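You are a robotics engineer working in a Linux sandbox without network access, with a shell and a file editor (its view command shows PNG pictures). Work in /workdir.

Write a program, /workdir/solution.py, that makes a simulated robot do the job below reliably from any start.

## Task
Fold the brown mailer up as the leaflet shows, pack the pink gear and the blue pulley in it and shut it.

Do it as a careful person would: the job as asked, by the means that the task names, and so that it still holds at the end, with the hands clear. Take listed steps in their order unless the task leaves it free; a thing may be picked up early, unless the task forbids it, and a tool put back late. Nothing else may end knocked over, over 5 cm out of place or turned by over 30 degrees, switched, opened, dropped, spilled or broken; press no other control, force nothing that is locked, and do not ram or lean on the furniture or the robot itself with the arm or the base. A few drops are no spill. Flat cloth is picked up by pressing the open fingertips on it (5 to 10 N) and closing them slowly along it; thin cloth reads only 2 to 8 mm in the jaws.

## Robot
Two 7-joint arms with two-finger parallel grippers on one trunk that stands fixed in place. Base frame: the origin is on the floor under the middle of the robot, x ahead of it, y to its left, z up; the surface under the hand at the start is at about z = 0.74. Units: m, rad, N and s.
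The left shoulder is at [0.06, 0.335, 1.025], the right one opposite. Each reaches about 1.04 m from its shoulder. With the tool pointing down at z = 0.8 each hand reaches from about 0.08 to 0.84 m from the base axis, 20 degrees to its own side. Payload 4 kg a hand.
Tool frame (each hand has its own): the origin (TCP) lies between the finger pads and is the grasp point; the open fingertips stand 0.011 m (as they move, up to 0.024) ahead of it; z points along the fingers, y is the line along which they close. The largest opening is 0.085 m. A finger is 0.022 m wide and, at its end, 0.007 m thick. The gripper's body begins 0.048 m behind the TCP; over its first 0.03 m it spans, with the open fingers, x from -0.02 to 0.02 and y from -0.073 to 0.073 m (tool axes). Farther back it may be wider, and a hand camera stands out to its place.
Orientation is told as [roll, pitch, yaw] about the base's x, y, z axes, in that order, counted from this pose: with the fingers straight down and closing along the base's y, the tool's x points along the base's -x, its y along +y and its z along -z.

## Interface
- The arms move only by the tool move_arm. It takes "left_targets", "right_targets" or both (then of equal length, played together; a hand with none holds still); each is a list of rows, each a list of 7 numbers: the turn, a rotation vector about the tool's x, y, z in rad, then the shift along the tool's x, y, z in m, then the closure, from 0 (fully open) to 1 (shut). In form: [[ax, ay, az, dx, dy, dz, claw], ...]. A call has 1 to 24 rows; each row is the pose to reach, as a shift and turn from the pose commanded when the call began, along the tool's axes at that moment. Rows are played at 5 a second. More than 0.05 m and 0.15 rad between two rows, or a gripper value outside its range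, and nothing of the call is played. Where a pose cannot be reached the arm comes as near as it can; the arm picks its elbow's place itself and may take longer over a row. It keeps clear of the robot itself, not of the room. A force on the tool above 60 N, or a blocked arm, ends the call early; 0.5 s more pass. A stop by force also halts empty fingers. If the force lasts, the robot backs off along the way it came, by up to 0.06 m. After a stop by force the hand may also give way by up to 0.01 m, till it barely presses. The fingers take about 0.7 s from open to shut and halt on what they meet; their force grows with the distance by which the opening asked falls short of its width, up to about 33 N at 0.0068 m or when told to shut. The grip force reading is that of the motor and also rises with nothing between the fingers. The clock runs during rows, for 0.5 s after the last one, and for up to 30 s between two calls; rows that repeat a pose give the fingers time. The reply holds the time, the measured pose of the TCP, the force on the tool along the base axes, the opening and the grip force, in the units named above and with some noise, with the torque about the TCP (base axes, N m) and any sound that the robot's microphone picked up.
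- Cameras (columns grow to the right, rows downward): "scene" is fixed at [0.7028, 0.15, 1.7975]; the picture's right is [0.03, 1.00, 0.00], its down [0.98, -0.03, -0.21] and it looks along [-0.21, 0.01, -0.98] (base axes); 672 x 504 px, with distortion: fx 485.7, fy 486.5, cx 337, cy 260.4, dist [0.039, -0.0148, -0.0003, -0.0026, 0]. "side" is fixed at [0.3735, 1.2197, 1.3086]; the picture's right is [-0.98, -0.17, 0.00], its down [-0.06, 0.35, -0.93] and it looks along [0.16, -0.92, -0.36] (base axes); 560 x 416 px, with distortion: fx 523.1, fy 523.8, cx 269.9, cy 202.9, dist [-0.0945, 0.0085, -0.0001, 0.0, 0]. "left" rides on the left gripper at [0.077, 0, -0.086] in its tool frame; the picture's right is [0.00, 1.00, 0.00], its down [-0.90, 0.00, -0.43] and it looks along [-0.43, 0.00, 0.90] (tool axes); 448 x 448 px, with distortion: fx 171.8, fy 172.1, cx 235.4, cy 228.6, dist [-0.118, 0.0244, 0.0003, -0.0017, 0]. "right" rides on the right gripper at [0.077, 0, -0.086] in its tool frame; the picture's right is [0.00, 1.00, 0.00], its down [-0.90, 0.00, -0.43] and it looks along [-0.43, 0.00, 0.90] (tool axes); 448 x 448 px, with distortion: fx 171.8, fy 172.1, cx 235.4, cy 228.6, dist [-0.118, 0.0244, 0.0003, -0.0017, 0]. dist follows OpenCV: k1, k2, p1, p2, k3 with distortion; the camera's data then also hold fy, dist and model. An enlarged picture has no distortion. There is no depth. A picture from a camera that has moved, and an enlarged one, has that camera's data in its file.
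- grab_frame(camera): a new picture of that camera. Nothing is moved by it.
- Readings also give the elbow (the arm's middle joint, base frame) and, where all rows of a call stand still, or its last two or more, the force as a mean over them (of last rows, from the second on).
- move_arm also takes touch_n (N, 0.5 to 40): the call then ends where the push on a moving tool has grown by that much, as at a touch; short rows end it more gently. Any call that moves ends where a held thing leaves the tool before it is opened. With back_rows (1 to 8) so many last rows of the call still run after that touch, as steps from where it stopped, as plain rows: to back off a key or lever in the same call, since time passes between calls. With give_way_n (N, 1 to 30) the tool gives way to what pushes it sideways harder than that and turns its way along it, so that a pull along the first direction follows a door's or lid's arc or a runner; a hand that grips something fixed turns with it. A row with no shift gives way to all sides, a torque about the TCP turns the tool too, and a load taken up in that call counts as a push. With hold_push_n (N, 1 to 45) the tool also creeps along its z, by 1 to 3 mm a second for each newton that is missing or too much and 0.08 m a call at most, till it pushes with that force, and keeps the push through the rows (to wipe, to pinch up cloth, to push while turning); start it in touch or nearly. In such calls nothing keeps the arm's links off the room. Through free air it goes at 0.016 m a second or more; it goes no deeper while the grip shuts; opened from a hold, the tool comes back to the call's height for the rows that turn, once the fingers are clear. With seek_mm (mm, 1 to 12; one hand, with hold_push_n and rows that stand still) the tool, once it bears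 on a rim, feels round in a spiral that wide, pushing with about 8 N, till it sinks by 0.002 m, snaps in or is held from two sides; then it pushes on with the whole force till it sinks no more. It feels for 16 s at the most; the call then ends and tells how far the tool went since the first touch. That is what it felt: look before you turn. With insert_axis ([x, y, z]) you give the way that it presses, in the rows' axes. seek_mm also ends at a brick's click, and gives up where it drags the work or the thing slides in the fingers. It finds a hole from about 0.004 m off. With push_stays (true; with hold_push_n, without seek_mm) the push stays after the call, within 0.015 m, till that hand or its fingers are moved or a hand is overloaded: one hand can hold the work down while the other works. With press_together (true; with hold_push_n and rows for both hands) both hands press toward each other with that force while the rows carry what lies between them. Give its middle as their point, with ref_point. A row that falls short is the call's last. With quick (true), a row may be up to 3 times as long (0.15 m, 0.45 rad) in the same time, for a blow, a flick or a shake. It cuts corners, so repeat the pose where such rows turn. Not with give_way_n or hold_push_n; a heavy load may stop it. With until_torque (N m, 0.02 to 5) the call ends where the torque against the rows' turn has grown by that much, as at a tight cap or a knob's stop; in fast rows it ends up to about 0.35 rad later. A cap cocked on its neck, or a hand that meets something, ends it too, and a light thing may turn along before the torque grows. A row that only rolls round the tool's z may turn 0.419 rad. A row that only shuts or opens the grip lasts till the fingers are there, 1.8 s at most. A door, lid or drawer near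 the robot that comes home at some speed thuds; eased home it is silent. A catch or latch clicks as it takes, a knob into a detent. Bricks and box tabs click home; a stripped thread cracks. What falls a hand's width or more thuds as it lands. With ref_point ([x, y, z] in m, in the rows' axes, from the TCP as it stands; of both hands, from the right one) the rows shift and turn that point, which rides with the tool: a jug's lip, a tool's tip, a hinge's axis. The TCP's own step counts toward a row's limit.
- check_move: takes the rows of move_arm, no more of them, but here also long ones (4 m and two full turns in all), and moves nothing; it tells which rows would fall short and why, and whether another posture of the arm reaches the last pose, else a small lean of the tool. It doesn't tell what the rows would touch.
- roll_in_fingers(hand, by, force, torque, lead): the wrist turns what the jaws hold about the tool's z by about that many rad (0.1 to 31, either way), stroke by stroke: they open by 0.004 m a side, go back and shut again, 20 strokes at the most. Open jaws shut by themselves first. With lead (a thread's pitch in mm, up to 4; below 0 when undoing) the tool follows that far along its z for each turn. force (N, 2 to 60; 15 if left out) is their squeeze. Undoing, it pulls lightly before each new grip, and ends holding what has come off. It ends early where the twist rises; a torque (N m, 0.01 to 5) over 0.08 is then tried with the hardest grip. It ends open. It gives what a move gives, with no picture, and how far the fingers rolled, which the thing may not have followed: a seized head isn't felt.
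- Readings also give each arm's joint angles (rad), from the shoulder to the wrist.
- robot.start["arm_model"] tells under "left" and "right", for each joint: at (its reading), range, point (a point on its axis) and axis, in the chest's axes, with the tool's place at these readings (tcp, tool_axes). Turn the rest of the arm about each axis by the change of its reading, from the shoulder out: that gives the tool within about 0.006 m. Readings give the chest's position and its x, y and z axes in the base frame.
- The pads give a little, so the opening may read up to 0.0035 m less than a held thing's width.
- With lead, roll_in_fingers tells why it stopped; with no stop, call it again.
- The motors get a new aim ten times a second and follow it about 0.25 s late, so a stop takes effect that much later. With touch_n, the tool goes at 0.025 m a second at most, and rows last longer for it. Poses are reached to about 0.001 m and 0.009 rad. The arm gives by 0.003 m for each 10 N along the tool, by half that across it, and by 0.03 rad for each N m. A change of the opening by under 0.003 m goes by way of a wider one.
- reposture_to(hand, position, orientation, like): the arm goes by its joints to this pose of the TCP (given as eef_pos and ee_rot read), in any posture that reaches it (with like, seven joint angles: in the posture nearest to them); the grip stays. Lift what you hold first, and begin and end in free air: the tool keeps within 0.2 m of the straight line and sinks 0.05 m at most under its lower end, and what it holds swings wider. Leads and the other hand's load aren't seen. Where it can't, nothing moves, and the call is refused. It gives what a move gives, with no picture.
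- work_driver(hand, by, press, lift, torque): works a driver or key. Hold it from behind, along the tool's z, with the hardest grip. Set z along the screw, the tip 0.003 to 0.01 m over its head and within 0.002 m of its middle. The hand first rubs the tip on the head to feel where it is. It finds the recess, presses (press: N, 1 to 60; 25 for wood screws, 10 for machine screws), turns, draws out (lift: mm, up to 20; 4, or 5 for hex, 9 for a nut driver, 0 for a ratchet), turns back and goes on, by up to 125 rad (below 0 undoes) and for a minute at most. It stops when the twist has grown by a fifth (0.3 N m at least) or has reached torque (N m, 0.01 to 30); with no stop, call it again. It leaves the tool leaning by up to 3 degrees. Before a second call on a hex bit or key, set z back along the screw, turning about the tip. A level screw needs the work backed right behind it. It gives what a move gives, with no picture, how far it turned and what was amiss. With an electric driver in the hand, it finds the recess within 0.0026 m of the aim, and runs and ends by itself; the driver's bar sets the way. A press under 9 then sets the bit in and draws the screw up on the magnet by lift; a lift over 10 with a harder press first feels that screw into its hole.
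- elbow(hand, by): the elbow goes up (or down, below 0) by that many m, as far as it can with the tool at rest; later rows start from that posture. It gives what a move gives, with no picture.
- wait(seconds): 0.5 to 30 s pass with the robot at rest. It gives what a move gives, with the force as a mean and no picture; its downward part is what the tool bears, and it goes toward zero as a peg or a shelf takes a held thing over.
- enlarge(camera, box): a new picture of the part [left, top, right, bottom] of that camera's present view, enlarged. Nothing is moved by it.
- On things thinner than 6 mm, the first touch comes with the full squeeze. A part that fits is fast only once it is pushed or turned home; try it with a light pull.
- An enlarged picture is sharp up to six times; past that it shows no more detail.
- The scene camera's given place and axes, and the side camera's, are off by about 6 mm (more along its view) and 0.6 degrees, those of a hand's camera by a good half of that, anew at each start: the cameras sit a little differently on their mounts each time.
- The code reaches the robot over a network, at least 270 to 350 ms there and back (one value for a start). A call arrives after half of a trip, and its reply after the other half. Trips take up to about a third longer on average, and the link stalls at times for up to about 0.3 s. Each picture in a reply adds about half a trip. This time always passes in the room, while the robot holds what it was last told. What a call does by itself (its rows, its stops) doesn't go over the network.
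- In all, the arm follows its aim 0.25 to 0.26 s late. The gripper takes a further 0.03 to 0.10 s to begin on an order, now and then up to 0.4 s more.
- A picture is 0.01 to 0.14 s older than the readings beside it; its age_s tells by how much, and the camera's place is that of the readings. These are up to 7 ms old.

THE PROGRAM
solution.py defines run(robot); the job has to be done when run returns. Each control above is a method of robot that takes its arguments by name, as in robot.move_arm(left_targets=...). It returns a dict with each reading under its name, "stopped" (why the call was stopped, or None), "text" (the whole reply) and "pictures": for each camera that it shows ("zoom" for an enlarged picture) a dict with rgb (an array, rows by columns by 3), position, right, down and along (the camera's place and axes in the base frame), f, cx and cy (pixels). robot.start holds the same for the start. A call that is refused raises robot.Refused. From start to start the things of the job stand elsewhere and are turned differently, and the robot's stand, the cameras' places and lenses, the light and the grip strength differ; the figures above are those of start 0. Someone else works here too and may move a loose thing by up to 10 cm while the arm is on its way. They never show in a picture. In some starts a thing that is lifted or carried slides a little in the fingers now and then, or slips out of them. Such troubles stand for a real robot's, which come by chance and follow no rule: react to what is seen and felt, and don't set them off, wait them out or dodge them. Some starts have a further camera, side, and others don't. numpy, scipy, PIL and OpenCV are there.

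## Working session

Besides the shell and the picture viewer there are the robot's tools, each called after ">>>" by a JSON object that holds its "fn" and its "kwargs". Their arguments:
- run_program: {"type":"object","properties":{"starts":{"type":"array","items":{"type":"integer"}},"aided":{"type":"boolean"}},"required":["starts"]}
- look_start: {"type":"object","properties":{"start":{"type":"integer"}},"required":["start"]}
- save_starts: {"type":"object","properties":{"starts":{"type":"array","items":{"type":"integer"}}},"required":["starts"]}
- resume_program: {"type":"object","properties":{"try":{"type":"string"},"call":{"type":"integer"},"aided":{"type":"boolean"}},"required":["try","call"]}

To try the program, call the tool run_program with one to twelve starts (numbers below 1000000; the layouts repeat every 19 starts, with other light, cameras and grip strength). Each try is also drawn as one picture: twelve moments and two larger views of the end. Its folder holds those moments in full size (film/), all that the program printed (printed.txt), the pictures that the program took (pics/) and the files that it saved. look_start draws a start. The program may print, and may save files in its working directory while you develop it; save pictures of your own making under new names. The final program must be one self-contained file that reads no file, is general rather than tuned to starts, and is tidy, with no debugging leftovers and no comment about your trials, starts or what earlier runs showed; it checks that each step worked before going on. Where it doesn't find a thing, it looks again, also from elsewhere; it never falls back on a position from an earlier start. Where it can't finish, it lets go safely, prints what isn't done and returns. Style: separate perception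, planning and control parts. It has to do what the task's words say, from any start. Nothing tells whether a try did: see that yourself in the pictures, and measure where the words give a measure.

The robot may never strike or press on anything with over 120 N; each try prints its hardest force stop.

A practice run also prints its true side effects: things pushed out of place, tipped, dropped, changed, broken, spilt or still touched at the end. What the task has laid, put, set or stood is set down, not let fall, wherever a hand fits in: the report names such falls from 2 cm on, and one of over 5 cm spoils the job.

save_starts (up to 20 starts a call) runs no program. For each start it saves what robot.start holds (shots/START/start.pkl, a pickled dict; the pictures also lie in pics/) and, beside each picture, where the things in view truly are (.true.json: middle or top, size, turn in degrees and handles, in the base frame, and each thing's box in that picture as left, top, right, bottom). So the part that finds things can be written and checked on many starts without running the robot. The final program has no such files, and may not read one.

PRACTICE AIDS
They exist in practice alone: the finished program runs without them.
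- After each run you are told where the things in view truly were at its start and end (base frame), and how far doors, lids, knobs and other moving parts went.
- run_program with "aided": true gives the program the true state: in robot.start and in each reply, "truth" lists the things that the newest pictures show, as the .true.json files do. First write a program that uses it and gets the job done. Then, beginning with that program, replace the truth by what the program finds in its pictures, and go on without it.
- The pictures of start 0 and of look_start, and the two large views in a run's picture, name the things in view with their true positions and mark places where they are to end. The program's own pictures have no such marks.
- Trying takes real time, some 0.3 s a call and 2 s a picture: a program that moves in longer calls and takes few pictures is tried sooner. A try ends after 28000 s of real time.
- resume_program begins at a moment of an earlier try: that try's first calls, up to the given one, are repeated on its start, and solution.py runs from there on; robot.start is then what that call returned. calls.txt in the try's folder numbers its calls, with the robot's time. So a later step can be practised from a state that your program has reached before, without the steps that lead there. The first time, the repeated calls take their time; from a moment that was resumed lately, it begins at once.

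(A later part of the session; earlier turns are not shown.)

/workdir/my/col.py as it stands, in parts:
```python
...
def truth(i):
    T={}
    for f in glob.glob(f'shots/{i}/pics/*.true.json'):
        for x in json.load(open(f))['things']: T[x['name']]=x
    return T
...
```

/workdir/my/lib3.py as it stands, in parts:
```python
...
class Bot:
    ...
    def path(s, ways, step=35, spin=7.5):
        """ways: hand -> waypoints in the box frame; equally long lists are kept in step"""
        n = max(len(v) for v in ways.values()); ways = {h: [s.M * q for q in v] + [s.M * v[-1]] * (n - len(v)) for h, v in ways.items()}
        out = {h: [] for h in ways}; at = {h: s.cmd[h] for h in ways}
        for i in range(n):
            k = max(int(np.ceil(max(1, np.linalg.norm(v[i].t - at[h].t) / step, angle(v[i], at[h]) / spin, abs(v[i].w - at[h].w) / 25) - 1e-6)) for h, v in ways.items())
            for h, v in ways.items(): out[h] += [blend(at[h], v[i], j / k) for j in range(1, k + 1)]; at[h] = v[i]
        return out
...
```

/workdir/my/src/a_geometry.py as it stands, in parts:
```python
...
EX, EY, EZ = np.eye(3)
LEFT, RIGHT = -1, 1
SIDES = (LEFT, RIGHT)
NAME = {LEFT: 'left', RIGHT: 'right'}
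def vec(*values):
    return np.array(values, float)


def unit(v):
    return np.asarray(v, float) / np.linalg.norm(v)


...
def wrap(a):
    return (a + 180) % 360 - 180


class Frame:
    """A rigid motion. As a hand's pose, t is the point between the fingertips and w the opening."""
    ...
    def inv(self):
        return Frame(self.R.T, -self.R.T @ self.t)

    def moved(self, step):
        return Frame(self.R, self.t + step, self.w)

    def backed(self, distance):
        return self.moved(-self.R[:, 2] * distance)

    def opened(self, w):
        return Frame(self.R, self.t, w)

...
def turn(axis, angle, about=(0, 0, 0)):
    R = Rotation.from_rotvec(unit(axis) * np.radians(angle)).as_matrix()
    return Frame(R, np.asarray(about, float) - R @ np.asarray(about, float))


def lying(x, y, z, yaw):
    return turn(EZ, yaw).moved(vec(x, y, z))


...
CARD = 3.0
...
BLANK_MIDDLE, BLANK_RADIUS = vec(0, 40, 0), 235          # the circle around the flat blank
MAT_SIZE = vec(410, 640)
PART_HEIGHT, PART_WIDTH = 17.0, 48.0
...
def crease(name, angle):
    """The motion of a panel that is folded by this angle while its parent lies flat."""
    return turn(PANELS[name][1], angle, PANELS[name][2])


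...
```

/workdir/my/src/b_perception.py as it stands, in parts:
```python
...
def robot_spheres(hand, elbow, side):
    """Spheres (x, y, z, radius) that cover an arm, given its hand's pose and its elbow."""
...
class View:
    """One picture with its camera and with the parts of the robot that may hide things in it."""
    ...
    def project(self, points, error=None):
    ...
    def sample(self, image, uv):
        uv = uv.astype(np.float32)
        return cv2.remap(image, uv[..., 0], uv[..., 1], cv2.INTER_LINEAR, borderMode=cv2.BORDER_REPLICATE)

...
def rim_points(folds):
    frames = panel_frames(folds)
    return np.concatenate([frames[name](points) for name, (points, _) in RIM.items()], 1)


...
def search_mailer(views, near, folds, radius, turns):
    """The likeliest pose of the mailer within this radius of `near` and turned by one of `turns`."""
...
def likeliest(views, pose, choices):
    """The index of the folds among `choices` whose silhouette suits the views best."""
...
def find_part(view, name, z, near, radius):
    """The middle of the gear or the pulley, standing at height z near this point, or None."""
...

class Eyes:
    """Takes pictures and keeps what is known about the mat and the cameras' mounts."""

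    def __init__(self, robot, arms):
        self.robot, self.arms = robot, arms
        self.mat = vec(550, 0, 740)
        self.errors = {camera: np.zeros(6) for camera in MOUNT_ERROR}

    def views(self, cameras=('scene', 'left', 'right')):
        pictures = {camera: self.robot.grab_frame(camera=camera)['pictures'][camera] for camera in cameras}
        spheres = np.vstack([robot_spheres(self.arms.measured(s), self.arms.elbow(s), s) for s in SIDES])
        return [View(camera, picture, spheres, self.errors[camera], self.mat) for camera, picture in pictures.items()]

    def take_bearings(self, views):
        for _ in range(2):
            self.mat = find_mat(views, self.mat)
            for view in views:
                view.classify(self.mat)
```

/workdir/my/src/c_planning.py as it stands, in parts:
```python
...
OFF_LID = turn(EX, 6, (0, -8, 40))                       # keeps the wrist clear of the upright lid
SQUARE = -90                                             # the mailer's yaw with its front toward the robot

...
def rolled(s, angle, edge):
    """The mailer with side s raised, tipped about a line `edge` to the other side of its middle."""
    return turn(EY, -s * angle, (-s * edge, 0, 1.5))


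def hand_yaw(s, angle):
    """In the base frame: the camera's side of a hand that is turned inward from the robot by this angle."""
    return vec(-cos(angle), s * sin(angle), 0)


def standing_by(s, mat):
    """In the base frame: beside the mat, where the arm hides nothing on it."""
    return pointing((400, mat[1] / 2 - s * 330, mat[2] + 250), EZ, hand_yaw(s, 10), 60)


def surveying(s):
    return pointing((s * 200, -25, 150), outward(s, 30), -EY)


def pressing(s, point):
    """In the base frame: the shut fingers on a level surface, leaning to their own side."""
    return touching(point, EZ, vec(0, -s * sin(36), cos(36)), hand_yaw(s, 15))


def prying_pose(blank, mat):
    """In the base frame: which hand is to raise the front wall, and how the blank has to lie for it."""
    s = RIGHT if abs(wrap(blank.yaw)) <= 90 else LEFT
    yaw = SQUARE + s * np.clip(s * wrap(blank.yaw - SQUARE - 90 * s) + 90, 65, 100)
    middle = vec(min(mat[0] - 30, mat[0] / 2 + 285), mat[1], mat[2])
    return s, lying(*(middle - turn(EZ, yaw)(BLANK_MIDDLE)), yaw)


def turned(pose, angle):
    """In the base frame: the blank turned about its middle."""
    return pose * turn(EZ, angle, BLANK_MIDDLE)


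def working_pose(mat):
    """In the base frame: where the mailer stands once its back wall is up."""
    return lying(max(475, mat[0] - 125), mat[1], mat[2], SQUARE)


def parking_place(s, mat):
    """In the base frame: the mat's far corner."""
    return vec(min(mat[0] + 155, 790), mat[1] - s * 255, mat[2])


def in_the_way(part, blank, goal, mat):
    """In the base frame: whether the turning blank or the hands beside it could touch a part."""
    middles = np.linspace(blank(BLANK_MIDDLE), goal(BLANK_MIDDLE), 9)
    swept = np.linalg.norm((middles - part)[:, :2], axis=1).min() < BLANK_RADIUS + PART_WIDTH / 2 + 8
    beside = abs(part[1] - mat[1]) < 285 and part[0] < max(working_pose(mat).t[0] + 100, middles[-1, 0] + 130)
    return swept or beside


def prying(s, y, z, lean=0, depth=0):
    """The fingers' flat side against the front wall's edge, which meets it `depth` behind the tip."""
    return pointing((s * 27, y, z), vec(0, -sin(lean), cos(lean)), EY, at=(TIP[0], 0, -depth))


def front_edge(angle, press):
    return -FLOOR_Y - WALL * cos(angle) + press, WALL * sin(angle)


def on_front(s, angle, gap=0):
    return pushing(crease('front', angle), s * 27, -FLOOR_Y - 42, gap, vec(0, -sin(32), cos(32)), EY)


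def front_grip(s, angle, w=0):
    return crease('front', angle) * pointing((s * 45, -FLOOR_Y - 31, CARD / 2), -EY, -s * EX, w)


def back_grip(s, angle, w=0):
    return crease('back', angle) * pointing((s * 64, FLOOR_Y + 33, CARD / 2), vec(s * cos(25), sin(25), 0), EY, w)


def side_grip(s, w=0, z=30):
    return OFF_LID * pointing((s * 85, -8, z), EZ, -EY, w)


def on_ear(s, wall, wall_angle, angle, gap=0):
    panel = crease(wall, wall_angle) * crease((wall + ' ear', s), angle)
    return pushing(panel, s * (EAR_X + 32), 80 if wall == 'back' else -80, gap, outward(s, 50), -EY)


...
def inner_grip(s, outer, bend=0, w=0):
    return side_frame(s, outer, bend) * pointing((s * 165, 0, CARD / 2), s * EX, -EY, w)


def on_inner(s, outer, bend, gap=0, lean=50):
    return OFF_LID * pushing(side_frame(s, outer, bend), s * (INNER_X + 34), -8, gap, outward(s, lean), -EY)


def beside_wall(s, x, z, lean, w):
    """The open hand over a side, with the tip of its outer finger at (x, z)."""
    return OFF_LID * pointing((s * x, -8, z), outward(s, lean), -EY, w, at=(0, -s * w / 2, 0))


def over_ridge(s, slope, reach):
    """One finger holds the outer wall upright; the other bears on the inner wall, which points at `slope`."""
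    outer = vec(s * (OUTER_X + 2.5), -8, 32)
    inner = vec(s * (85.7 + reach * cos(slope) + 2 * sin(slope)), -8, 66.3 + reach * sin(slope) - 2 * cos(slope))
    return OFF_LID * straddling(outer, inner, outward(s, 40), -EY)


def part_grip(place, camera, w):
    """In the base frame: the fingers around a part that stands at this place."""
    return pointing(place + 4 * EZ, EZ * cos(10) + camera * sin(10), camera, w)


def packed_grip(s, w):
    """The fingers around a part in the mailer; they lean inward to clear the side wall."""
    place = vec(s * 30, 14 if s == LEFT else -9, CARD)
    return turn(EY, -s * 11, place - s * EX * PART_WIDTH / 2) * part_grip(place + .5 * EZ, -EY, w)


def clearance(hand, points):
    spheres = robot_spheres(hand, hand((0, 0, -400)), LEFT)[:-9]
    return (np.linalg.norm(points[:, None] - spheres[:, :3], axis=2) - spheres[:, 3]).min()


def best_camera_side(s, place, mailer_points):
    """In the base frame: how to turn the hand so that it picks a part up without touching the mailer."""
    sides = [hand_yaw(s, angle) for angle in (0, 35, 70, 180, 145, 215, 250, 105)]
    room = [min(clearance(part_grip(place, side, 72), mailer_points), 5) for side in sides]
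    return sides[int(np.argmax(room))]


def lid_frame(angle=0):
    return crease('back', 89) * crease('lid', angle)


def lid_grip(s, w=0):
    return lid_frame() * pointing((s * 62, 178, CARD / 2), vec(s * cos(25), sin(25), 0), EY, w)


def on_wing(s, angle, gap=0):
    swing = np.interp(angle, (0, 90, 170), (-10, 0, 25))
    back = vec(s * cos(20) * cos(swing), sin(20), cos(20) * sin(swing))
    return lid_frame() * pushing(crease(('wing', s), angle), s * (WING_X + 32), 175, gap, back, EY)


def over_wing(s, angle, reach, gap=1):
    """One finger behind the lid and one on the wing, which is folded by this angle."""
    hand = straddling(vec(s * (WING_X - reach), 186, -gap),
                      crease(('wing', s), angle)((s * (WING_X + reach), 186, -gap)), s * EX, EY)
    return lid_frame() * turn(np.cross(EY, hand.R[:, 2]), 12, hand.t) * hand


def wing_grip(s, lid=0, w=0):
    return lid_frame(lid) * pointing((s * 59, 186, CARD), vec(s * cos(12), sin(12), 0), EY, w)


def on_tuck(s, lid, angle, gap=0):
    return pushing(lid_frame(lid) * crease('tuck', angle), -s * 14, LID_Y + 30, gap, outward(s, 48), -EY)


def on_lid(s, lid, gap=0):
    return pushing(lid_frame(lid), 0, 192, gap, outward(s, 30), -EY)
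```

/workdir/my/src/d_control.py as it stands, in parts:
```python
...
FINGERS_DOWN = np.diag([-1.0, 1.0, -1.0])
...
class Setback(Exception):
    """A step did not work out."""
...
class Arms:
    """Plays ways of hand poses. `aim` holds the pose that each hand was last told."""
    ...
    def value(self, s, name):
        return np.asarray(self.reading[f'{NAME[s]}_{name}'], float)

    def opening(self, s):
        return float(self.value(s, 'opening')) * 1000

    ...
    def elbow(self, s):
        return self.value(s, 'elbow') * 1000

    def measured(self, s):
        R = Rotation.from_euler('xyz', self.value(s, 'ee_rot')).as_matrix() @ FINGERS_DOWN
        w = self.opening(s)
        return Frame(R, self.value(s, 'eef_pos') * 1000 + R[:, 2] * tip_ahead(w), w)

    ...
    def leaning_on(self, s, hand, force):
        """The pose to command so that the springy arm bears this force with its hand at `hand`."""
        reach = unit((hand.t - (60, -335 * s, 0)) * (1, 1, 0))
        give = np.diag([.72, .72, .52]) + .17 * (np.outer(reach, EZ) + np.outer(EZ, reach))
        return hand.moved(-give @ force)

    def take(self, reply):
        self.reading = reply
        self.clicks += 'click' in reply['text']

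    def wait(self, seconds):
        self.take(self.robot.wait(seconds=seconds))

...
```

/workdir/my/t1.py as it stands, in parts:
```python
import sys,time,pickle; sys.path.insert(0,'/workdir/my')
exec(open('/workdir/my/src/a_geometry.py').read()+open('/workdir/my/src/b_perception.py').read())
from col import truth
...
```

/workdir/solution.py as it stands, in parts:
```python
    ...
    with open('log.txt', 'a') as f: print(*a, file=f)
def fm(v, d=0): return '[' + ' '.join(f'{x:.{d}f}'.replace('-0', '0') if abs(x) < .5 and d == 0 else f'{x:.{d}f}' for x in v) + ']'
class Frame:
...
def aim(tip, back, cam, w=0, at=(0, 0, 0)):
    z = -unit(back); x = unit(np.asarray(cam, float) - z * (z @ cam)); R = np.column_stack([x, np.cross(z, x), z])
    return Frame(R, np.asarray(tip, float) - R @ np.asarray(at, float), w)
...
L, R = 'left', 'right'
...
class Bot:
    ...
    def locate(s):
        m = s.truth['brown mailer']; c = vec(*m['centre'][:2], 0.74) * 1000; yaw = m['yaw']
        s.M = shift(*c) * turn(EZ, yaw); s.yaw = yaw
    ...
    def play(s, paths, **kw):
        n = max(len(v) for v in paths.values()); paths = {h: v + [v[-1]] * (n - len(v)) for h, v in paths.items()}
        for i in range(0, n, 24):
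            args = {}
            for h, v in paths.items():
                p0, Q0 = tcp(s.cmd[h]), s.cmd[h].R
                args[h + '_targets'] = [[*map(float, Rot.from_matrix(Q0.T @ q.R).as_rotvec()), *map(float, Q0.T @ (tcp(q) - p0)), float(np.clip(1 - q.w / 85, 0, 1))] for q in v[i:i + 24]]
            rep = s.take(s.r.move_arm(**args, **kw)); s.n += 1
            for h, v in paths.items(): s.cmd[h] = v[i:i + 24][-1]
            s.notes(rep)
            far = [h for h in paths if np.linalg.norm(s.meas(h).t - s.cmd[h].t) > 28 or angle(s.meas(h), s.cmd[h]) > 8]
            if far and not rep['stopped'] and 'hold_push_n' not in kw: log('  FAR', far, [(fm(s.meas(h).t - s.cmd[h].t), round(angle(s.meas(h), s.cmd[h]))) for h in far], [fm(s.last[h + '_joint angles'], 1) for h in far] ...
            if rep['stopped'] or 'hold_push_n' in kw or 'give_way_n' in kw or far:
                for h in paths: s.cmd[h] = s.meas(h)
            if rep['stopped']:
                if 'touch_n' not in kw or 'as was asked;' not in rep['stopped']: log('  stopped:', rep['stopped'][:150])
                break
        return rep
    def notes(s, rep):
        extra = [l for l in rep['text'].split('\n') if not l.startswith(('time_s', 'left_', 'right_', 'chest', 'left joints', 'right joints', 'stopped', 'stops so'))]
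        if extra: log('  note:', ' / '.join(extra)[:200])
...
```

```bash
cd /workdir/my/src && python3 - <<'E'
import re
p=open('b_perception.py').read()
p=p.replace('''class Eyes:''','''def lies_in(view, name, pose):
    """Whether a good share of the gear or the pulley shows within the mailer's walls."""
    x, y = np.meshgrid(np.arange(-75, 76, 2), np.arange(-48, 49, 2))
    uv = view.project(pose(np.stack([x, y, np.full(x.shape, PART_HEIGHT)], -1)))
    return 4 * view.sample(view.part[name] * view.clear, uv).sum() > .25 * PART_WIDTH ** 2


class Eyes:''')
open('b_perception.py','w').write(p)
p=open('c_planning.py').read()
p=p.replace('''def best_camera_side(s, place, mailer_points):
    """In the base frame: how to turn the hand so that it picks a part up without touching the mailer."""
    sides = [hand_yaw(s, angle) for angle in (0, 35, 70, 180, 145, 215, 250, 105)]
    room = [min(clearance(part_grip(place, side, 72), mailer_points), 5) for side in sides]
    return sides[int(np.argmax(room))]
''','''def best_camera_side(s, place, mailer_points, mat):
    """In the base frame: how to turn the hand to clear the mailer and what stands around the mat."""
    x, y = MAT_SIZE / 2 + 15
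    fence = np.concatenate([np.linspace(mat + a, mat + b, 60) for z in (25, 50) for a, b in (
        ((-x, -y, z), (x, -y, z)), ((x, -y, z), (x, y, z)), ((x, y, z), (-x, y, z)))])
    obstacles = np.vstack([fence, mailer_points[mailer_points[:, 2] > mat[2] + 2 * CARD]])
    sides = [hand_yaw(s, angle) for angle in (0, 35, 60, 90, 120, 145, 180, 215, 250)]
    room = [min(clearance(part_grip(place, side, PART_SPAN), obstacles), 5) for side in sides]
    return sides[int(np.argmax(room))]
''')
p=p.replace('''SQUARE = -90  ''','''PART_SPAN, PART_HOLD = 74, 38                            # openings to go round a part and to hold it
SQUARE = -90  ''')
p=p.replace('''def prying_pose(''','''def on_blank(middle, angle, z):
    """In the base frame: both hands on a circle about the blank's middle, which they can so turn."""
    return {s: pressing(s, middle + turn(EZ, angle)((0, -s * 80, z))) for s in SIDES}


def prying_pose(''')
open('c_planning.py','w').write(p)
p=open('d_control.py').read()
p=p.replace('''    def take(self, reply):''','''    def bear(self, hands, force):
        """Press the hands, which are to touch a surface at these poses, on it with this force."""
        self.move({s: [hand.moved(unit(force) * 6), self.leaning_on(s, hand, force)] for s, hand in hands.items()}, 5)
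        for _ in range(6):
            lack = {s: force - self.force(s) for s in hands}
            if all(np.linalg.norm(f) < 2 + .1 * np.linalg.norm(force) for f in lack.values()):
                return
            self.move({s: [self.leaning_on(s, self.aim[s], .8 * f)] for s, f in lack.items()}, 4)
        raise Setback('the fingers found nothing to press on')

    def take(self, reply):''')
open('d_control.py','w').write(p)
E
cat > e_job.py <<'E'
# ======================================================================================
# The job
# ======================================================================================

PARTS = {'pink gear': LEFT, 'blue pulley': RIGHT}        # with their places in the mailer
SURE = .5                                                # share of the outline that has to agree
SIDE_STAGES = ((0, 0, 0), (50, 0, 0), (50, 45, 5), (90, 83, 96))


def side_folds(s, stage):
    return dict(zip((('outer', s), ('top', s), ('inner', s)), SIDE_STAGES[stage]))


def require(condition, complaint):
    if not condition:
        raise Setback(complaint)


class Job:
    """The steps of the job. Each may be run again after a setback, once the hands have let go."""

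    def __init__(self, robot):
        self.arms = Arms(robot)
        self.eyes = Eyes(robot, self.arms)
        self.pose, self.folds = None, {}                 # of the mailer
        self.places = {}                                 # of the parts
        self.first = RIGHT                               # the hand that raises the front wall
        self.grips = {}                                  # hand -> what it holds

    # ---- moving, in the mailer's frame

    def go(self, s, *way, **pace):
        self.go_both({s: way}, **pace)

    def go_both(self, ways, **pace):
        self.arms.move({s: [self.pose * hand for hand in way] for s, way in ways.items()}, **pace)

    def hand(self, s):
        return self.pose.inv() * self.arms.aim[s]

    def force(self, s):
        return self.pose.R.T @ self.arms.force(s)

    def pinch(self, s, hand, reach, what):
        """Bring the open fingers round a panel from `reach` away, and shut them on it."""
        self.go(s, hand.backed(reach))
        self.go(s, hand, step=13)
        require(np.linalg.norm(self.force(s)) < 12, f'the fingers struck the {what}')
        self.grips[s] = what
        self.go(s, hand.opened(0), hand.opened(0))
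        require(self.holds(s), f'the fingers missed the {what}')

    def holds(self, s):
        return self.arms.opening(s) > .8

    def release(self, s, w=32, reach=80):
        hand = self.hand(s).opened(w)
        self.go(s, hand, hand)
        self.grips.pop(s, None)
        self.go(s, hand.backed(reach), step=20)

    def carry_mailer(self, s, goal):
        """Slide the mailer, which this hand holds, to a new pose."""
        grip = self.hand(s)
        self.arms.move({s: [goal * grip]}, 15, 4)
        self.pose = goal

    def let_go(self):
        for s in SIDES:
            if self.grips.get(s) in PARTS:
                self.set_down(s, self.eyes.mat[2])
            elif s in self.grips:
                self.release(s, reach=60)
            else:
                self.arms.move({s: [self.arms.aim[s].backed(60 * (self.height(s) < 230))]}, 15)
        self.stand_by(*SIDES)

    def height(self, s):
        return self.arms.aim[s].t[2] - self.eyes.mat[2]

    def stand_by(self, *sides):
        self.arms.move({s: [self.arms.aim[s].moved(EZ * max(240 - self.height(s), 0)), standing_by(s, self.eyes.mat)]
                        for s in sides})

    # ---- looking

    def locate(self, views, loose=()):
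        """Fit the mailer to the views. Gives how far it is from where it was thought to be."""
        pose, folds, agreement, _ = fit_mailer(views, self.pose, self.folds, loose)
        if agreement < SURE + .2:
            guess = search_mailer(views, self.pose, self.folds, 150, range(-40, 41, 5))
            pose, folds, agreement = max((pose, folds, agreement), fit_mailer(views, guess, self.folds, loose)[:3],
                                         key=lambda fit: fit[2])
        require(agreement > SURE, 'the mailer does not look as expected')
        shift = np.linalg.norm(pose((100, 0, 0)) - self.pose((100, 0, 0))) + abs(wrap(pose.yaw - self.pose.yaw))
        self.pose, self.folds = pose, folds
        return shift

    def look(self, *loose):
        return self.locate(self.eyes.views(), loose)

    def which(self, choices, loose=()):
        """Look which of these states of some creases is so, and take it over."""
        views = self.eyes.views()
        choice = likeliest(views, self.pose, [{**self.folds, **folds} for folds in choices])
        self.folds.update(choices[choice])
        self.locate(views, loose)
        return choice

    def gauge(self, name, angles):
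        self.which([{name: angle} for angle in angles], [name])
        return self.folds[name]

    def hover(self, ways, *loose):
        """Bring the hands near the mailer, and follow it if it has been moved meanwhile."""
        for _ in range(4):
            self.go_both(ways() if callable(ways) else ways)
            if self.look(*loose) < 12:
                return
        raise Setback('the mailer does not stay in place')

    def seek(self, name):
        """Where a part stands on the table: looked for from where the hands are, then from elsewhere."""
        mat = self.eyes.mat
        for lookout in (None, (0, 0), (-70, 160), (170, 160), (-70, -60), (170, -60)):
            if lookout:
                self.stand_by(*SIDES)
                self.arms.move({s: [standing_by(s, mat).moved(vec(lookout[0], s * lookout[1], 0))] for s in SIDES})
            near = self.places.get(name, mat)
            for view in sorted(self.eyes.views(), key=lambda view: np.linalg.norm(view.mount.t - near)):
                place = find_part(view, name, mat[2], near, 600 if lookout or name not in self.places else 150)
                if place is not None:
                    self.places[name] = place
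                    return place
        raise Setback(f'the {name} is not to be seen')

    def survey(self):
        self.stand_by(*SIDES)
        for shift in ((0, 0, 0), (-120, 0, 60), (120, 0, 100)):
            self.arms.move({s: [standing_by(s, self.eyes.mat).moved(vec(*shift))] for s in SIDES})
            views = self.eyes.views()
            self.eyes.take_bearings(views)
            guess = search_mailer(views, lying(*self.eyes.mat, 0), {}, 350, range(0, 360, 5))
            if self.calibrate(views, guess):
                return
        raise Setback('the blank is not to be seen')

    def calibrate(self, views, guess):
        """Fit the cameras' mounts along with the flat blank."""
        pose, _, agreement, errors = fit_mailer(views, guess, {}, calibrate=True)
        if agreement > SURE:
            self.pose = lying(*pose.t[:2], self.eyes.mat[2], pose.yaw)
            self.eyes.errors.update(errors)
        return agreement > SURE

    # ---- the parts

    def pick_up(self, name):
        """Gives the hand that then holds the part, just above the table."""
        mat, place = self.eyes.mat, self.seek(name)
        s = LEFT if place[1] > (mat if not self.folds else self.pose.t)[1] else RIGHT
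        for _ in range(4):
            camera = best_camera_side(s, place, self.pose(rim_points(self.folds)[0]), mat)
            above = part_grip(place, camera, PART_SPAN).moved(EZ * 65)
            high = EZ * (175 if np.linalg.norm((above.t - self.arms.aim[s].t)[:2]) > 25 and self.folds else 0)
            self.arms.move({s: [self.arms.aim[s].moved(EZ * max(65 + high[2] - self.height(s), 0)),
                                above.moved(high), above]})
            before, place = place, self.seek(name)
            if np.linalg.norm(place - before) < 15 and self.height(s) < 100:
                break
        else:
            raise Setback(f'the {name} does not stay in place')
        grip = part_grip(place, camera, PART_SPAN)
        self.arms.move({s: [grip.moved(EZ * 30), grip]}, 12)
        require(self.arms.force(s)[2] < 8, f'the fingers landed on the {name}')
        self.grips[s] = name
        self.arms.move({s: [grip.opened(PART_HOLD)] * 4 + [grip.opened(PART_HOLD).moved(EZ * 12)]}, 8)
        self.check_part(s)
        return s

    def check_part(self, s):
        if self.arms.opening(s) < PART_HOLD + 3:
            raise Setback(f'the {self.grips.pop(s)} is not between the fingers')

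    def set_down(self, s, z, w=PART_SPAN):
        """Lower the part that this hand holds onto a surface at height z, and leave it there."""
        hand = self.arms.aim[s]
        hand = hand.moved(EZ * (z + 4 - hand.t[2]))
        self.arms.move({s: [hand.moved(EZ * 10), hand]}, 12)
        self.arms.move({s: [hand.opened(w)] * 3 + [hand.opened(w).moved(EZ * 70)]}, 20)
        self.places[self.grips.pop(s)] = hand.t - 4 * EZ

    def park(self, name):
        """Take a part round the blank to the far corner of the mat."""
        s = self.pick_up(name)
        hand, goal = self.arms.aim[s], parking_place(s, self.eyes.mat)
        self.arms.move({s: [hand.moved((goal - hand.t) * (1, 1, 0))]}, 25)
        self.check_part(s)
        self.set_down(s, goal[2])
        self.stand_by(s)

    def pack(self, name):
        slot = PARTS[name]
        self.stand_by(*SIDES)
        self.look()
        s = self.pick_up(name)
        hand, grip = self.hand(s), packed_grip(slot, PART_HOLD)
        aside = hand.moved(EX * s * max(190 - s * hand.t[0], 0))
        beside = grip.moved(vec(s * 190, -15, hand.t[2] + 4) - grip.t)
        self.go(s, aside, beside, step=25)
        self.check_part(s)
        self.look()
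        self.go(s, grip.moved(vec(s * 150 - grip.t[0], 0, 85)), grip.moved(EZ * 85), step=25)
        self.check_part(s)
        self.go(s, grip.moved(EZ * 12), step=14)
        require(np.linalg.norm(self.force(s)) < 10, f'the {name} struck the mailer')
        self.go(s, grip, step=5)
        self.go(s, *[grip.opened(57)] * 3, grip.opened(57).moved(EZ * 30), step=10)
        self.grips.pop(s)
        self.go(s, grip.opened(57).moved(EZ * 110))
        require(any(lies_in(view, name, self.pose) for view in self.eyes.views((NAME[s], 'scene'))),
                f'the {name} is not seen in the mailer')
        self.go(s, surveying(s))

    # ---- the blank

    def lay_ready(self):
        """Clear the way, then slide and turn the blank till a hand can get at its front wall."""
        self.look()
        self.first, goal = prying_pose(self.pose, self.eyes.mat)
        for name in PARTS:
            if in_the_way(self.seek(name), self.pose, goal, self.eyes.mat):
                self.park(name)

        def stroke():
            return np.clip(wrap(goal.yaw - self.pose.yaw), -80, 80)

        def above():
            hands = on_blank(self.pose(BLANK_MIDDLE), -stroke() / 2, 70)
            return {s: [self.pose.inv() * hand] for s, hand in hands.items()}

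        for _ in range(5):
            self.hover(above)
            angle, start, end = stroke(), self.pose(BLANK_MIDDLE), goal(BLANK_MIDDLE)
            if abs(angle) < 8 and np.linalg.norm(end - start) < 20:
                return
            touch = on_blank(start, -angle / 2, CARD)
            self.arms.move({s: [hand.moved(EZ * 15)] for s, hand in touch.items()})
            self.arms.bear(touch, 8 * EZ)
            press = {s: self.arms.aim[s].t - touch[s].t for s in SIDES}
            way = [on_blank(end, a, CARD) for a in np.linspace(-angle / 2, angle / 2, 2 + int(abs(angle) / 10))]
            self.arms.move({s: [hands[s].moved(press[s]) for hands in way] for s in SIDES}, 12)
            self.arms.move({s: [way[-1][s].moved(EZ * z) for z in (5, 70)] for s in SIDES}, 25)
            self.pose = turned(self.pose.moved(end - start), angle)
        raise Setback('the blank does not follow the fingers')

    def raise_front_wall(self):
        s = self.first

        def holder(z):
            return self.pose.inv() * pressing(-s, self.pose((s * 27, 20, z)))

        if not self.folds:
            views = self.eyes.views()
            self.hover(lambda: {s: [prying(s, -135, 110)], -s: [holder(90)]})
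            self.calibrate(views + self.eyes.views(), self.pose)
        else:
            self.go_both({s: [prying(s, -135, 110)], -s: [holder(90)]})
            self.gauge('front', (0, 10, 20, 35, 50, 70, 88))
        angle = self.folds.setdefault('front', 0)
        self.go_both({s: [prying(s, -122, 40), prying(s, -122, 8)], -s: [holder(15)]})
        self.arms.bear({-s: self.pose * holder(CARD)}, self.pose.R @ (0, 4, 30))
        floor = self.feel_mat(s)
        if angle < 5:
            self.pry(s, floor, 0, 30, 14)
            self.go(s, prying(s, -120, 28), prying(s, -120, 6), step=10)
            angle = 8
        if angle < 40:
            self.pry(s, floor, angle, 42, 10)
        else:
            self.go(s, prying(s, -122, 30, 20))
        self.go(s, prying(s, -75, 36, 20), *[on_front(s, a) for a in range(70, 151, 10)], step=6)
        lag = -(self.pose.inv() * self.arms.measured(s)).t @ crease('front', 150).R[:, 2] \
            + self.hand(s).t @ crease('front', 150).R[:, 2]
        require(lag > 1, 'the front wall slipped off the finger')
        self.go(s, on_front(s, 150 + min(np.degrees(lag / 42), 14)), step=4)
        self.arms.wait(3)
        self.go(s, *[on_front(s, a) for a in (135, 115, 95)], on_front(s, 88, 10), step=12)
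        self.go_both({s: [on_front(s, 88, 10).backed(80)], -s: [holder(8), holder(90)]}, step=20)
        self.go(-s, holder(90).moved(vec(-s * 120, 120, 60)))
        require(self.gauge('front', (0, 20, 45, 70, 88)) > 80, 'the front wall does not stay up')

    def feel_mat(self, s):
        """The height to command for the prying finger to graze the mat."""
        self.go(s, prying(s, -120, -2.5), step=3)
        for z in (-2.5, -5, -7.5):
            self.go(s, prying(s, -120, z), step=3)
            self.arms.wait(.5)
            if self.force(s)[2] > 2.5:
                return z + .52 * self.force(s)[2]
        raise Setback('the finger does not reach the mat')

    def pry(self, s, floor, start, end, force):
        """Press the finger against the front wall's edge and lift that by friction."""
        y, depth = front_edge(start, 0)
        self.go(s, prying(s, -120, floor - .3), step=4)
        press = .61 * force
        for _ in range(4):
            self.go(s, prying(s, y + press, floor - .3), step=3)
            lack = force + self.force(s)[1]
            if abs(lack) < 2:
                break
            press += .55 * lack
        else:
            raise Setback('the finger does not find the front wall')
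        tilt = .7 * (start > 0)
        self.go(s, *[prying(s, *front_edge(a, press), (a - start) * tilt, depth).moved(EZ * (floor - .3))
                     for a in np.linspace(start, end, 10)[1:]])
        require(self.force(s)[1] < -3, 'the front wall slipped off the finger')

    def raise_back_wall(self):
        s = self.first
        if self.folds.get('back', 0) > 45:
            return self.steady_back_wall(-s)
        self.hover(lambda: {s: [front_grip(s, self.folds['front'], 36).backed(70)], -s: [surveying(-s)]}, 'front')
        front = self.folds['front']
        self.pinch(s, front_grip(s, front, 36), 60, 'front wall')
        self.go(s, self.hand(s).moved(-1.5 * EZ))
        self.stand_by(-s)
        middle = self.pose(BLANK_MIDDLE)
        for yaw in np.linspace(0, wrap(SQUARE - self.pose.yaw), 9)[1:]:
            pass
        grip, angle = self.hand(s), wrap(SQUARE - self.pose.yaw)
        self.arms.move({s: [turned(self.pose, a) * grip for a in np.linspace(0, angle, 12)[1:]]}, 15, 5)
        self.pose = turned(self.pose, angle)
        self.go(-s, surveying(-s))
        self.look()
        grip = self.hand(s)

        def tipped(roll):
            return rolled(-s, roll, 130) * crease('front', -roll / 3) * grip

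        rolls = (13, 10, 7, 4, 2, 0)
        beside = rolled(-s, 16, 130) * back_grip(-s, 0, 40).backed(2)
        self.go_both({s: [tipped(r) for r in (6, 12, 16)], -s: [beside.backed(110).moved(EZ * 40)]}, spin=6)
        self.pinch(-s, beside, 65, 'back wall')
        self.go_both({s: [tipped(r) for r in rolls],
                      -s: [rolled(-s, r, 130) * back_grip(-s, (16 - r) * 4) for r in rolls]}, spin=4)
        self.go(-s, back_grip(-s, 75), back_grip(-s, 85), spin=5)
        self.folds['back'] = 60
        self.release(s, reach=60)
        self.go(s, surveying(s))
        self.go(-s, *[back_grip(-s, a) for a in (100, 110, 120, 130)], spin=4)
        self.arms.wait(3)
        self.go(-s, *[back_grip(-s, a) for a in (118, 104, 90)], spin=5)
        self.folds['back'] = 90
        require(self.holds(-s), 'the back wall slipped out of the fingers')
        self.look('front', 'back')

    # ---- the sides

    def steady_back_wall(self, s):
        if s not in self.grips:
            self.go_both({k: [surveying(k)] for k in SIDES})
            angle = self.gauge('back', (45, 60, 75, 88))
            self.go(s, back_grip(s, angle, 36).backed(110).moved(EZ * 30))
            self.pinch(s, back_grip(s, angle, 36), 90, 'back wall')
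            self.go(s, back_grip(s, 90), spin=3)
            self.folds['back'] = 90

    def steady_side_wall(self, s):
        if s not in self.grips:
            self.hover({s: [side_grip(s, 34, 110)]})
            self.pinch(s, side_grip(s, 34), 60, 'side wall')
            self.go(s, self.hand(s).moved(-1.5 * EZ))
        if -s in self.grips:
            self.release(-s, 36, 90)

    def fold_side(self, s):
        """Ears in, wall up, wall rolled over the ears; the other hand holds the mailer."""
        (self.steady_back_wall if s == self.first else self.steady_side_wall)(-s)
        self.go(s, surveying(s))
        self.carry_mailer(-s, working_pose(self.eyes.mat))
        self.go(s, surveying(s))
        stage = self.which([side_folds(s, stage) for stage in range(4)], ('front', 'back'))
        if stage < 1:
            self.fold_ear(s, 'front', 145)
            self.fold_ear(s, 'back', 150)
            self.go(s, surveying(s))
            for wall in ('front', 'back'):
                require(self.gauge((wall + ' ear', s), (0, 30, 55, 80)) > 60, 'an ear does not stay folded')
            self.raise_side(s)
        if stage < 2:
            self.bend_top(s)
        if stage < 3:
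            self.roll_in(s)

    def fold_ear(self, s, wall, top):
        def finger(angle, gap=0):
            return on_ear(s, wall, self.folds[wall], angle, gap)

        self.go(s, finger(0, 14).backed(75), finger(0, 14))
        self.go(s, *map(finger, range(0, 106, 15)), step=10)
        self.go(s, finger(125), finger(top), step=4)
        self.arms.wait(3)
        away = finger(105).moved(EX * s * 25)
        self.go(s, finger(125), finger(105), away, away.backed(70), step=15)
        self.folds[wall + ' ear', s] = 80

    def raise_side(self, s):
        edge = 130 if s == self.first else 90
        grip = self.hand(-s)

        def tipped(share):
            return rolled(s, share * 3450 / (215 + edge), edge)

        beside = tipped(1) * inner_grip(s, 0, 10, 44)
        self.go_both({-s: [tipped(1) * grip], s: [beside.backed(90)]})
        self.pinch(s, beside, 90, 'side wall')
        self.go_both({-s: [tipped(.5) * grip, grip],
                      s: [tipped(.5) * inner_grip(s, 10, 10), inner_grip(s, 22, 8)]}, spin=4)
        self.go(s, *[inner_grip(s, a, 4 * (a < 80)) for a in (32, 42, 52, 62, 72, 82, 91)], spin=5)
        self.folds.update(side_folds(s, 1))
        self.arms.wait(3)
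        require(self.holds(s), 'the side wall slipped out of the fingers')
        self.go(s, *[inner_grip(s, a) for a in (80, 66, 52)])
        self.release(s, 30)
        self.look(('outer', s))

    def bend_top(self, s):
        """Give the top of the side wall a set, so that it turns over there and not lower down."""
        angle = self.folds['outer', s] - 2
        self.go(s, on_inner(s, angle, 0, 22, 70).backed(70), on_inner(s, angle, 0, 16, 70))
        self.go(s, *[on_inner(s, a, 0, 0, lean) for a, lean in ((60, 66), (75, 60), (90, 55))], step=12)
        self.go(s, *[on_inner(s, 90, bend) for bend in (15, 30, 45, 60, 75, 88)], step=8)
        self.arms.wait(3)
        away = on_inner(s, 55, 55, 6)
        self.go(s, on_inner(s, 90, 60), on_inner(s, 75, 55), away, away.moved(EX * s * 70), step=15)
        self.folds.update(side_folds(s, 2))
        self.go(s, beside_wall(s, 215, 50, 62, 72))
        self.look(('outer', s), ('top', s))

    def roll_in(self, s):
        """Squeeze the inner wall down against the outer one till its tabs click into the floor."""
        clicks = self.arms.clicks
        self.go(s, beside_wall(s, 215, 50, 62, 72), beside_wall(s, 170, 20, 62, 72))
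        self.go(s, beside_wall(s, 128, 24, 62, 72), beside_wall(s, 105, 30, 60, 72), step=10)
        self.go(s, over_ridge(s, 150, 44), over_ridge(s, 180, 42), over_ridge(s, 210, 41), step=6, spin=4)
        self.go(s, *[beside_wall(s, 91, 27.7 - w / 20, 0, w) for w in (34, 26, 20, 15, 11)], step=2, spin=4)
        self.go(s, beside_wall(s, 89.5, 27, 0, 7.5), beside_wall(s, 89.5, 17, 0, 7.5), step=2)
        self.go(s, beside_wall(s, 95, 20, 0, 20), step=3)
        self.go(s, beside_wall(s, 95, 130, 0, 20), surveying(s))
        stage = self.which([side_folds(s, stage) for stage in range(4)], ('front', 'back'))
        require(stage == 3 and (self.arms.clicks > clicks or self.arms.clicks), 'the side wall has not caught')

    def pack_part(self, name):
        for s in list(self.grips):
            self.release(s, 30, 100)
        self.pack(name)

    # ---- the lid

    def fold_wing(self, s):
        self.go(s, on_wing(s, 0, 14).backed(80))
        self.go(s, on_wing(s, 0, 14), step=20)
        self.go(s, *[on_wing(s, a) for a in range(0, 136, 15)], step=10)
        self.go(s, on_wing(s, 150), on_wing(s, 165), step=5)
        self.arms.wait(3)
        self.go(s, on_wing(s, 140), on_wing(s, 115), on_wing(s, 95, 5), on_wing(s, 95, 5).backed(50), step=15)
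        self.folds['wing', s] = 87

    def shut_lid(self):
        s = RIGHT if self.eyes.mat[1] > 0 else LEFT      # the hand that leads the lid
        self.hover({-s: [surveying(-s), lid_grip(-s, 36).backed(110)], s: [surveying(s)]}, 'back', 'lid')
        self.pinch(-s, lid_grip(-s, 36), 100, 'lid')
        self.fold_wing(s)
        self.go(s, over_wing(s, 90, 24, 7).backed(45))
        self.go(s, over_wing(s, 90, 24, 7), step=10)
        self.grips[s] = 'wing'
        self.go(s, over_wing(s, 95, 23), over_wing(s, 120, 22), over_wing(s, 145, 20),
                wing_grip(s, 0, 12), wing_grip(s), wing_grip(s), spin=4)
        self.folds['wing', s] = 175
        require(self.arms.opening(s) > 3.5, 'the fingers missed the wing')
        self.release(-s, 36, 90)
        self.fold_wing(-s)
        self.go(-s, surveying(-s).moved(vec(-s * 80, 60, 90)))
        place = working_pose(self.eyes.mat)
        self.carry_mailer(s, lying(place.t[0], s * 60, place.t[2], SQUARE))
        self.go(-s, on_tuck(-s, 0, 0, 20).backed(70))
        self.look()
        grip = lid_frame().inv() * self.hand(s)
        self.go(-s, on_tuck(-s, 0, 0, 20))
        self.go(-s, *[on_tuck(-s, 0, a) for a in range(0, 121, 15)], step=8)
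        self.arms.wait(2)
        angles = (10, 20, 30, 40, 50, 55, 60, 63, 67)
        self.go_both({-s: [on_tuck(-s, a, 120) for a in angles], s: [lid_frame(a) * grip for a in angles]},
                     step=8, spin=4)
        self.folds.update({'lid': 67, 'tuck': 100, ('wing', s): 90})
        away = on_tuck(-s, 67, 100, 12)
        self.go(-s, on_tuck(-s, 67, 105, 3), away, away.moved(EZ * 55), on_lid(-s, 67, 20), step=12)
        self.go(-s, on_lid(-s, 67), step=6)
        self.release(s, 14, 30)
        self.go(s, self.hand(s).backed(40).moved(EZ * 40), surveying(s))
        self.look('lid')
        self.go(-s, *[on_lid(-s, a) for a in (75, 82, 88, 92, 96)], step=4)
        self.arms.wait(3)
        self.go(-s, on_lid(-s, 90, 60), step=10)
        self.go(-s, surveying(-s))
        self.folds['tuck'] = 90
        require(self.gauge('lid', (60, 75, 90)) > 82, 'the lid does not stay shut')

    def steps(self):
        return [('find the blank', self.survey),
                ('lay the blank ready', self.lay_ready),
                ('raise the front wall', self.raise_front_wall),
                ('raise the back wall', self.raise_back_wall),
                ('fold the first side', lambda: self.fold_side(self.first)),
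                ('fold the second side', lambda: self.fold_side(-self.first)),
                *[(f'pack the {name}', lambda name=name: self.pack_part(name)) for name in PARTS],
                ('shut the lid', self.shut_lid)]

    def attempt(self, what, step, tries=3):
        for _ in range(tries):
            try:
                step()
                return True
            except Setback as setback:
                print(f'Setback while trying to {what}: {setback}.')
                self.withdraw()
        return False

    def withdraw(self):
        for _ in range(3):
            try:
                return self.let_go()
            except Setback as setback:
                print(f'Setback while letting go: {setback}.')


def run(robot):
    job = Job(robot)
    steps = job.steps()
    while steps and job.attempt(*steps[0]):
        steps.pop(0)
    job.withdraw()
    print('Not done: ' + ', '.join(what for what, _ in steps) + '.' if steps else 'The mailer is packed and shut.')
E
cat > z_dev.py <<'E'


# ---------------- development shim ----------------
import sys, pickle, base64, time, traceback
np.set_printoptions(precision=1, suppress=True, linewidth=200)
class Dev:
    n = 0; truth = {}; shown = {}; pic = 0; job = None; t = 0
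def log(*a):
    with open('log.txt', 'a') as f: print(*a, file=f)
def fm(v, d=0): return '[' + ' '.join(f'{x:.{d}f}' if abs(x) >= .5 / 10 ** d else '0' for x in v) + ']'
def short(n): return ''.join(w[0] for w in n.split()[2:])
def true_pose():
    m = Dev.truth.get('brown mailer')
    return m and lying(m['centre'][0] * 1000, m['centre'][1] * 1000, 740, m['yaw'])
class Spy:
    def __init__(s, robot): s.r = robot; s.start = robot.start; s.Refused = robot.Refused; s.see(robot.start)
    def see(s, rep):
        Dev.truth.update({t['name']: t for t in rep.get('truth') or []}); Dev.t = rep.get('time_s', Dev.t)
    def __getattr__(s, name):
        def call(**kw):
            try: rep = getattr(s.r, name)(**kw)
            finally: Dev.n += 1
            s.see(rep); return rep
        return call
def where():
    fs = [f for f in traceback.extract_stack() if f.name in Job.__dict__ and f.name not in ('go', 'go_both', 'attempt', 'look')]
    return '>'.join(f'{f.name[:9]}:{f.lineno - JOB0}' for f in fs[-2:])
def changes():
    out = ''
    for n, t in sorted(Dev.truth.items()):
        if 'now' in t and n.startswith('brown') and abs(t['now'] - Dev.shown.get(n, 0)) > 1.9:
            out += f" {short(n)}={t['now']:.0f}"; Dev.shown[n] = t['now']
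    return out
_move = Arms.move
def move(self, ways, *a, **k):
    try: _move(self, ways, *a, **k)
    finally:
        P = Dev.job.pose or Frame(); T = true_pose(); o = ''
        for s in SIDES:
            F = P.R.T @ self.force(s)
            if s in ways or np.linalg.norm(F) > 4:
                o += f" {NAME[s][0]}{fm((P.inv() * self.measured(s)).t) if s in ways else ''}" + (f'F{fm(F)}' if np.linalg.norm(F) > 2 else '') + (f'w{self.opening(s):.1f}' if s in ways and self.opening(s) > .3 else '')
                j = self.value(s, 'joint angles')
                if s in ways and abs(j[6]) > 2.95: o += f'j7={j[6]:.2f}'
        if T and Dev.job.pose:
            e = P.inv() * T
            if np.linalg.norm(e.t) > 2.5 or abs(e.yaw) > 1.5: o += f' m{fm([*e.t[:2], e.yaw])}'
            if Dev.truth['brown mailer']['tilt'] > 1: o += f" tilt{Dev.truth['brown mailer']['tilt']}"
        log(f'{Dev.n} {where()}{o}{changes()}')
Arms.move = move
_take = Arms.take
def take(self, rep):
    _take(self, rep)
    extra = [l for l in rep['text'].split('\n') if l.strip() and not l.startswith(('time_s', 'left_', 'right_', 'chest', 'left joints', 'right joints', 'stops so'))]
    if extra: log('  note:', ' / '.join(extra)[:160])
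Arms.take = take
_fit = fit_mailer
def fit_mailer(views, pose, folds, loose=(), **k):
    t0 = time.process_time(); r = _fit(views, pose, folds, loose, **k); T = true_pose(); e = r[0].inv() * T if T else pose.inv() * r[0]
    log(f"{Dev.n} FIT {where()} ag{r[2]:.2f} {'err' if T else 'shift'}{fm([*e.t[:2], e.yaw], 1)} " + ' '.join(f'{n}={r[1].get(n, 0):.0f}' for n in loose) + f' {time.process_time() - t0:.1f}s' + changes())
    if SAVE:
        Dev.pic += 1
        pickle.dump(dict(views=[(v.camera, {k: (cv2.imencode('.png', x)[1] if k == 'rgb' else x) for k, x in v.picture.items()}, v.spheres, v.error, v.mat) for v in views], pose=(pose.R, pose.t), folds=folds, loose=loose, k=k, truth=dict(Dev.truth), where=where()), open(f'fit{Dev.n:03d}.pkl', 'wb'))
    return r
_vinit = View.__init__
def vinit(self, camera, picture, spheres, error, mat): _vinit(self, camera, picture, spheres, error, mat); self.spheres = spheres
View.__init__ = vinit
def state(job):
    F = lambda f: f and (f.R.tolist(), f.t.tolist(), f.w)
    return dict(n=Dev.n, pose=F(job.pose), folds=job.folds, places={k: v.tolist() for k, v in job.places.items()}, first=job.first, grips=job.grips, aim={s: F(job.arms.aim[s]) for s in SIDES},
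                mat=job.eyes.mat.tolist(), errors={k: v.tolist() for k, v in job.eyes.errors.items()}, clicks=job.arms.clicks, shown=Dev.shown, truth=Dev.truth)
def run(robot):
    job = Dev.job = Job(Spy(robot)); first = 0
    if STATE:
        first, S = pickle.loads(base64.b64decode(STATE)); Dev.n = S['n']; job.pose = S['pose'] and Frame(*S['pose']); job.folds = S['folds']; job.first = S['first']; job.grips = S['grips']
        job.places = {k: np.array(v) for k, v in S['places'].items()}; job.arms.aim = {s: Frame(*f) for s, f in S['aim'].items()}; job.eyes.mat = np.array(S['mat'])
        job.eyes.errors = {k: np.array(v) for k, v in S['errors'].items()}; job.arms.clicks = S['clicks']; Dev.truth = {**S['truth'], **Dev.truth}; Dev.shown = S['shown']
    _print = print
    for i, (what, step) in list(enumerate(job.steps()))[first:LAST]:
        pickle.dump((i, state(job)), open(f'state{i}.pkl', 'wb')); log(f'== {i} {what} call {Dev.n} t={Dev.t:.0f} first={job.first} pose {fm([*job.pose.t, job.pose.yaw]) if job.pose else None} mat{fm(job.eyes.mat)}')
        def logged():
            try: step()
            except Setback as e: log('!! SETBACK', e); raise
        if not job.attempt(what, logged, TRIES): print('FAILED', what); log('== FAILED', what); return
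    if LAST > 20: job.withdraw()
    pickle.dump((i + 1, state(job)), open(f'state{i + 1}.pkl', 'wb')); log(f'== end call {Dev.n} t={Dev.t:.0f}'); print('finished')
E
cat > ../build.py <<'E'
#!/usr/bin/env python3
"""build.py [final] | [run=NNN stage=K] [last=K] [tries=N] [save=0/1] [extra=file]"""
import sys,glob,base64,pickle
o=dict(a.split('=') if '=' in a else (a,1) for a in sys.argv[1:])
parts=[open('/workdir/my/src/'+n).read().strip('\n') for n in('a_geometry.py','b_perception.py','c_planning.py','d_control.py','e_job.py')]
src='\n\n\n'.join(parts)+'\n'
if 'final' not in o:
    job0=('\n\n\n'.join(parts[:4])+'\n\n\n').count('\n'); st=None
    if 'run' in o:
        d=glob.glob(f"/workdir/runs/{o['run']}_*")[0]; raw=open(f"{d}/state{o['stage']}.pkl",'rb').read(); st=base64.b64encode(raw).decode()
        print('resume',d.split('/')[-1],'call',pickle.loads(raw)[1]['n'])
    src+=f"\nJOB0={job0}; STATE={st!r}; LAST={o.get('last',99)}; TRIES={o.get('tries',1)}; SAVE={o.get('save',1)}\n"+open('/workdir/my/src/z_dev.py').read()
    if 'extra' in o: src+=open(o['extra']).read()
open('/workdir/solution.py','w').write(src); compile(src,'s','exec')
E
cd /workdir && python3 my/build.py last=4 && python3 -m pyflakes solution.py 2>&1 | head
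```

```text
python3.13: No module named pyflakes
```

```bash
cd /workdir && python3 - <<'E'
p=open('my/src/e_job.py').read()
p=p.replace('''        middle = self.pose(BLANK_MIDDLE)
        for yaw in np.linspace(0, wrap(SQUARE - self.pose.yaw), 9)[1:]:
            pass
''','')
open('my/src/e_job.py','w').write(p)
E
cat > my/dry.py <<'E'
import sys,pickle,subprocess; sys.path.insert(0,'/workdir/my')
src='\n'.join(open('/workdir/my/src/'+n).read() for n in('a_geometry.py','b_perception.py','c_planning.py','d_control.py','e_job.py')); exec(src)
from col import truth
import traceback
class Fake:
    class Refused(Exception): pass
    def __init__(s,i):
        s.start=pickle.load(open(f'/workdir/shots/{i}/start.pkl','rb')); s.r=dict(s.start); s.t=0; s.worst={}
    def move_arm(s,**k):
        for n,rows in k.items():
            h=n[:-8]; R=Rotation.from_euler('xyz',s.r[h+'_ee_rot']).as_matrix()@FINGERS_DOWN; p=np.array(s.r[h+'_eef_pos']); last=np.zeros(7)
            for r in np.array(rows):
                assert np.linalg.norm(r[3:6]-last[3:6])<.05,('step',r,last); assert (Rotation.from_rotvec(r[:3])*Rotation.from_rotvec(last[:3]).inv()).magnitude()<.15; last=r
            s.r[h+'_eef_pos']=p+R@r[3:6]; s.r[h+'_ee_rot']=Rotation.from_matrix(R@Rotation.from_rotvec(r[:3]).as_matrix()@FINGERS_DOWN).as_euler('xyz'); s.r[h+'_opening']=(1-r[6])*.085
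        s.t+=len(rows)/5+.85; s.r.update(stopped=None,text=''); return dict(s.r)
    def wait(s,seconds): s.t+=seconds+.35; return dict(s.r)
def require(*a): pass
for i in map(int,sys.argv[1:]):
    T=truth(i); F=Fake(i); job=Job(F); m=T['brown mailer']; job.pose=lying(*np.array(m['centre'][:2])*1000,740,m['yaw'])
    job.eyes.take_bearings([View(c,F.start['pictures'][c],np.vstack([robot_spheres(job.arms.measured(s),job.arms.elbow(s),s) for s in SIDES]),np.zeros(6),job.eyes.mat) for c in('scene','left','right')])
    job.places={n:vec(*np.array(T[n]['centre'][:2])*1000,740) for n in PARTS}
    def views(*a): F.t+=1.5; return []
    job.eyes.views=views; job.locate=lambda *a:0; job.seek=lambda n:job.places[n]; job.calibrate=lambda *a:True; job.check_part=lambda s:None; job.feel_mat=lambda s:0
    job.arms.bear=lambda hands,f: job.arms.move({s:[h] for s,h in hands.items()})
    job.force=lambda s: vec(0,-12.01,0) if traceback.extract_stack()[-2].name=='pry' and 0 else vec(0,-sys._getframe(1).f_locals.get('force',0),0)
    def which(ch,loose=()):
        k=0 if any(isinstance(n,tuple) and n[0]=='outer' and n not in job.folds for n in ch[0]) else len(ch)-1; job.folds.update(ch[k]); return k
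    job.which=which
    play=job.arms.play; near={}
    def spy(rows):
        n=len(next(iter(rows.values())))
        for j in range(n):
            H={s:rows[s][j] if s in rows else job.arms.aim[s] for s in SIDES}; A,B=[robot_spheres(H[s],H[s]((0,0,-400)),s)[:20] for s in SIDES]
            d=(np.linalg.norm(A[:,None,:3]-B[:,:3],axis=2)-A[:,None,3]-B[:,3]).min()
            if d<8:
                w=[f'{f.name}:{f.lineno}' for f in traceback.extract_stack() if f.name in Job.__dict__ and f.name[:2]!='go'][-1]; near[w]=min(near.get(w,99),round(d))
        return play(rows)
    job.arms.play=spy; ts=[]
    for what,step in job.steps()[1:]:
        step(); ts.append(round(F.t))
    job.withdraw(); print(i,job.first,job.eyes.mat[:2],ts,near)
E
python3 my/dry.py 2 0 10 5 2>&1 | tail -20
```

```text
2 -1 [500. -32.] [32, 74, 133, 223, 327, 360, 390, 487] {'raise_front_wall:1123': 7, 'raise_front_wall:1127': 7}
0 1 [548.  12.] [13, 55, 114, 204, 308, 342, 371, 469] {'raise_front_wall:1123': 7, 'raise_front_wall:1127': 7}
10 -1 [748.  20.] [34, 74, 135, 225, 329, 362, 393, 491] {'pry:1150': 7, 'pry:1158': 8}
5 1 [448. -36.] [46, 87, 148, 239, 342, 374, 403, 501] {'pry:1150': 7, 'pry:1158': 8}
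```

```bash
cd /workdir && python3 my/build.py last=4 && wc -l solution.py && cat > my/lg.sh <<'E'
#!/bin/bash
# lg.sh [run] [from-stage-regex]
d=$(ls -d /workdir/runs/${1:-*}* | tail -1); if [ -n "$2" ]; then sed -n "/^== $2/,/^== ${3:-ZZ}/p" $d/log.txt; else cat $d/log.txt; fi
E
chmod +x my/lg.sh
```

```text
1468 solution.py
```

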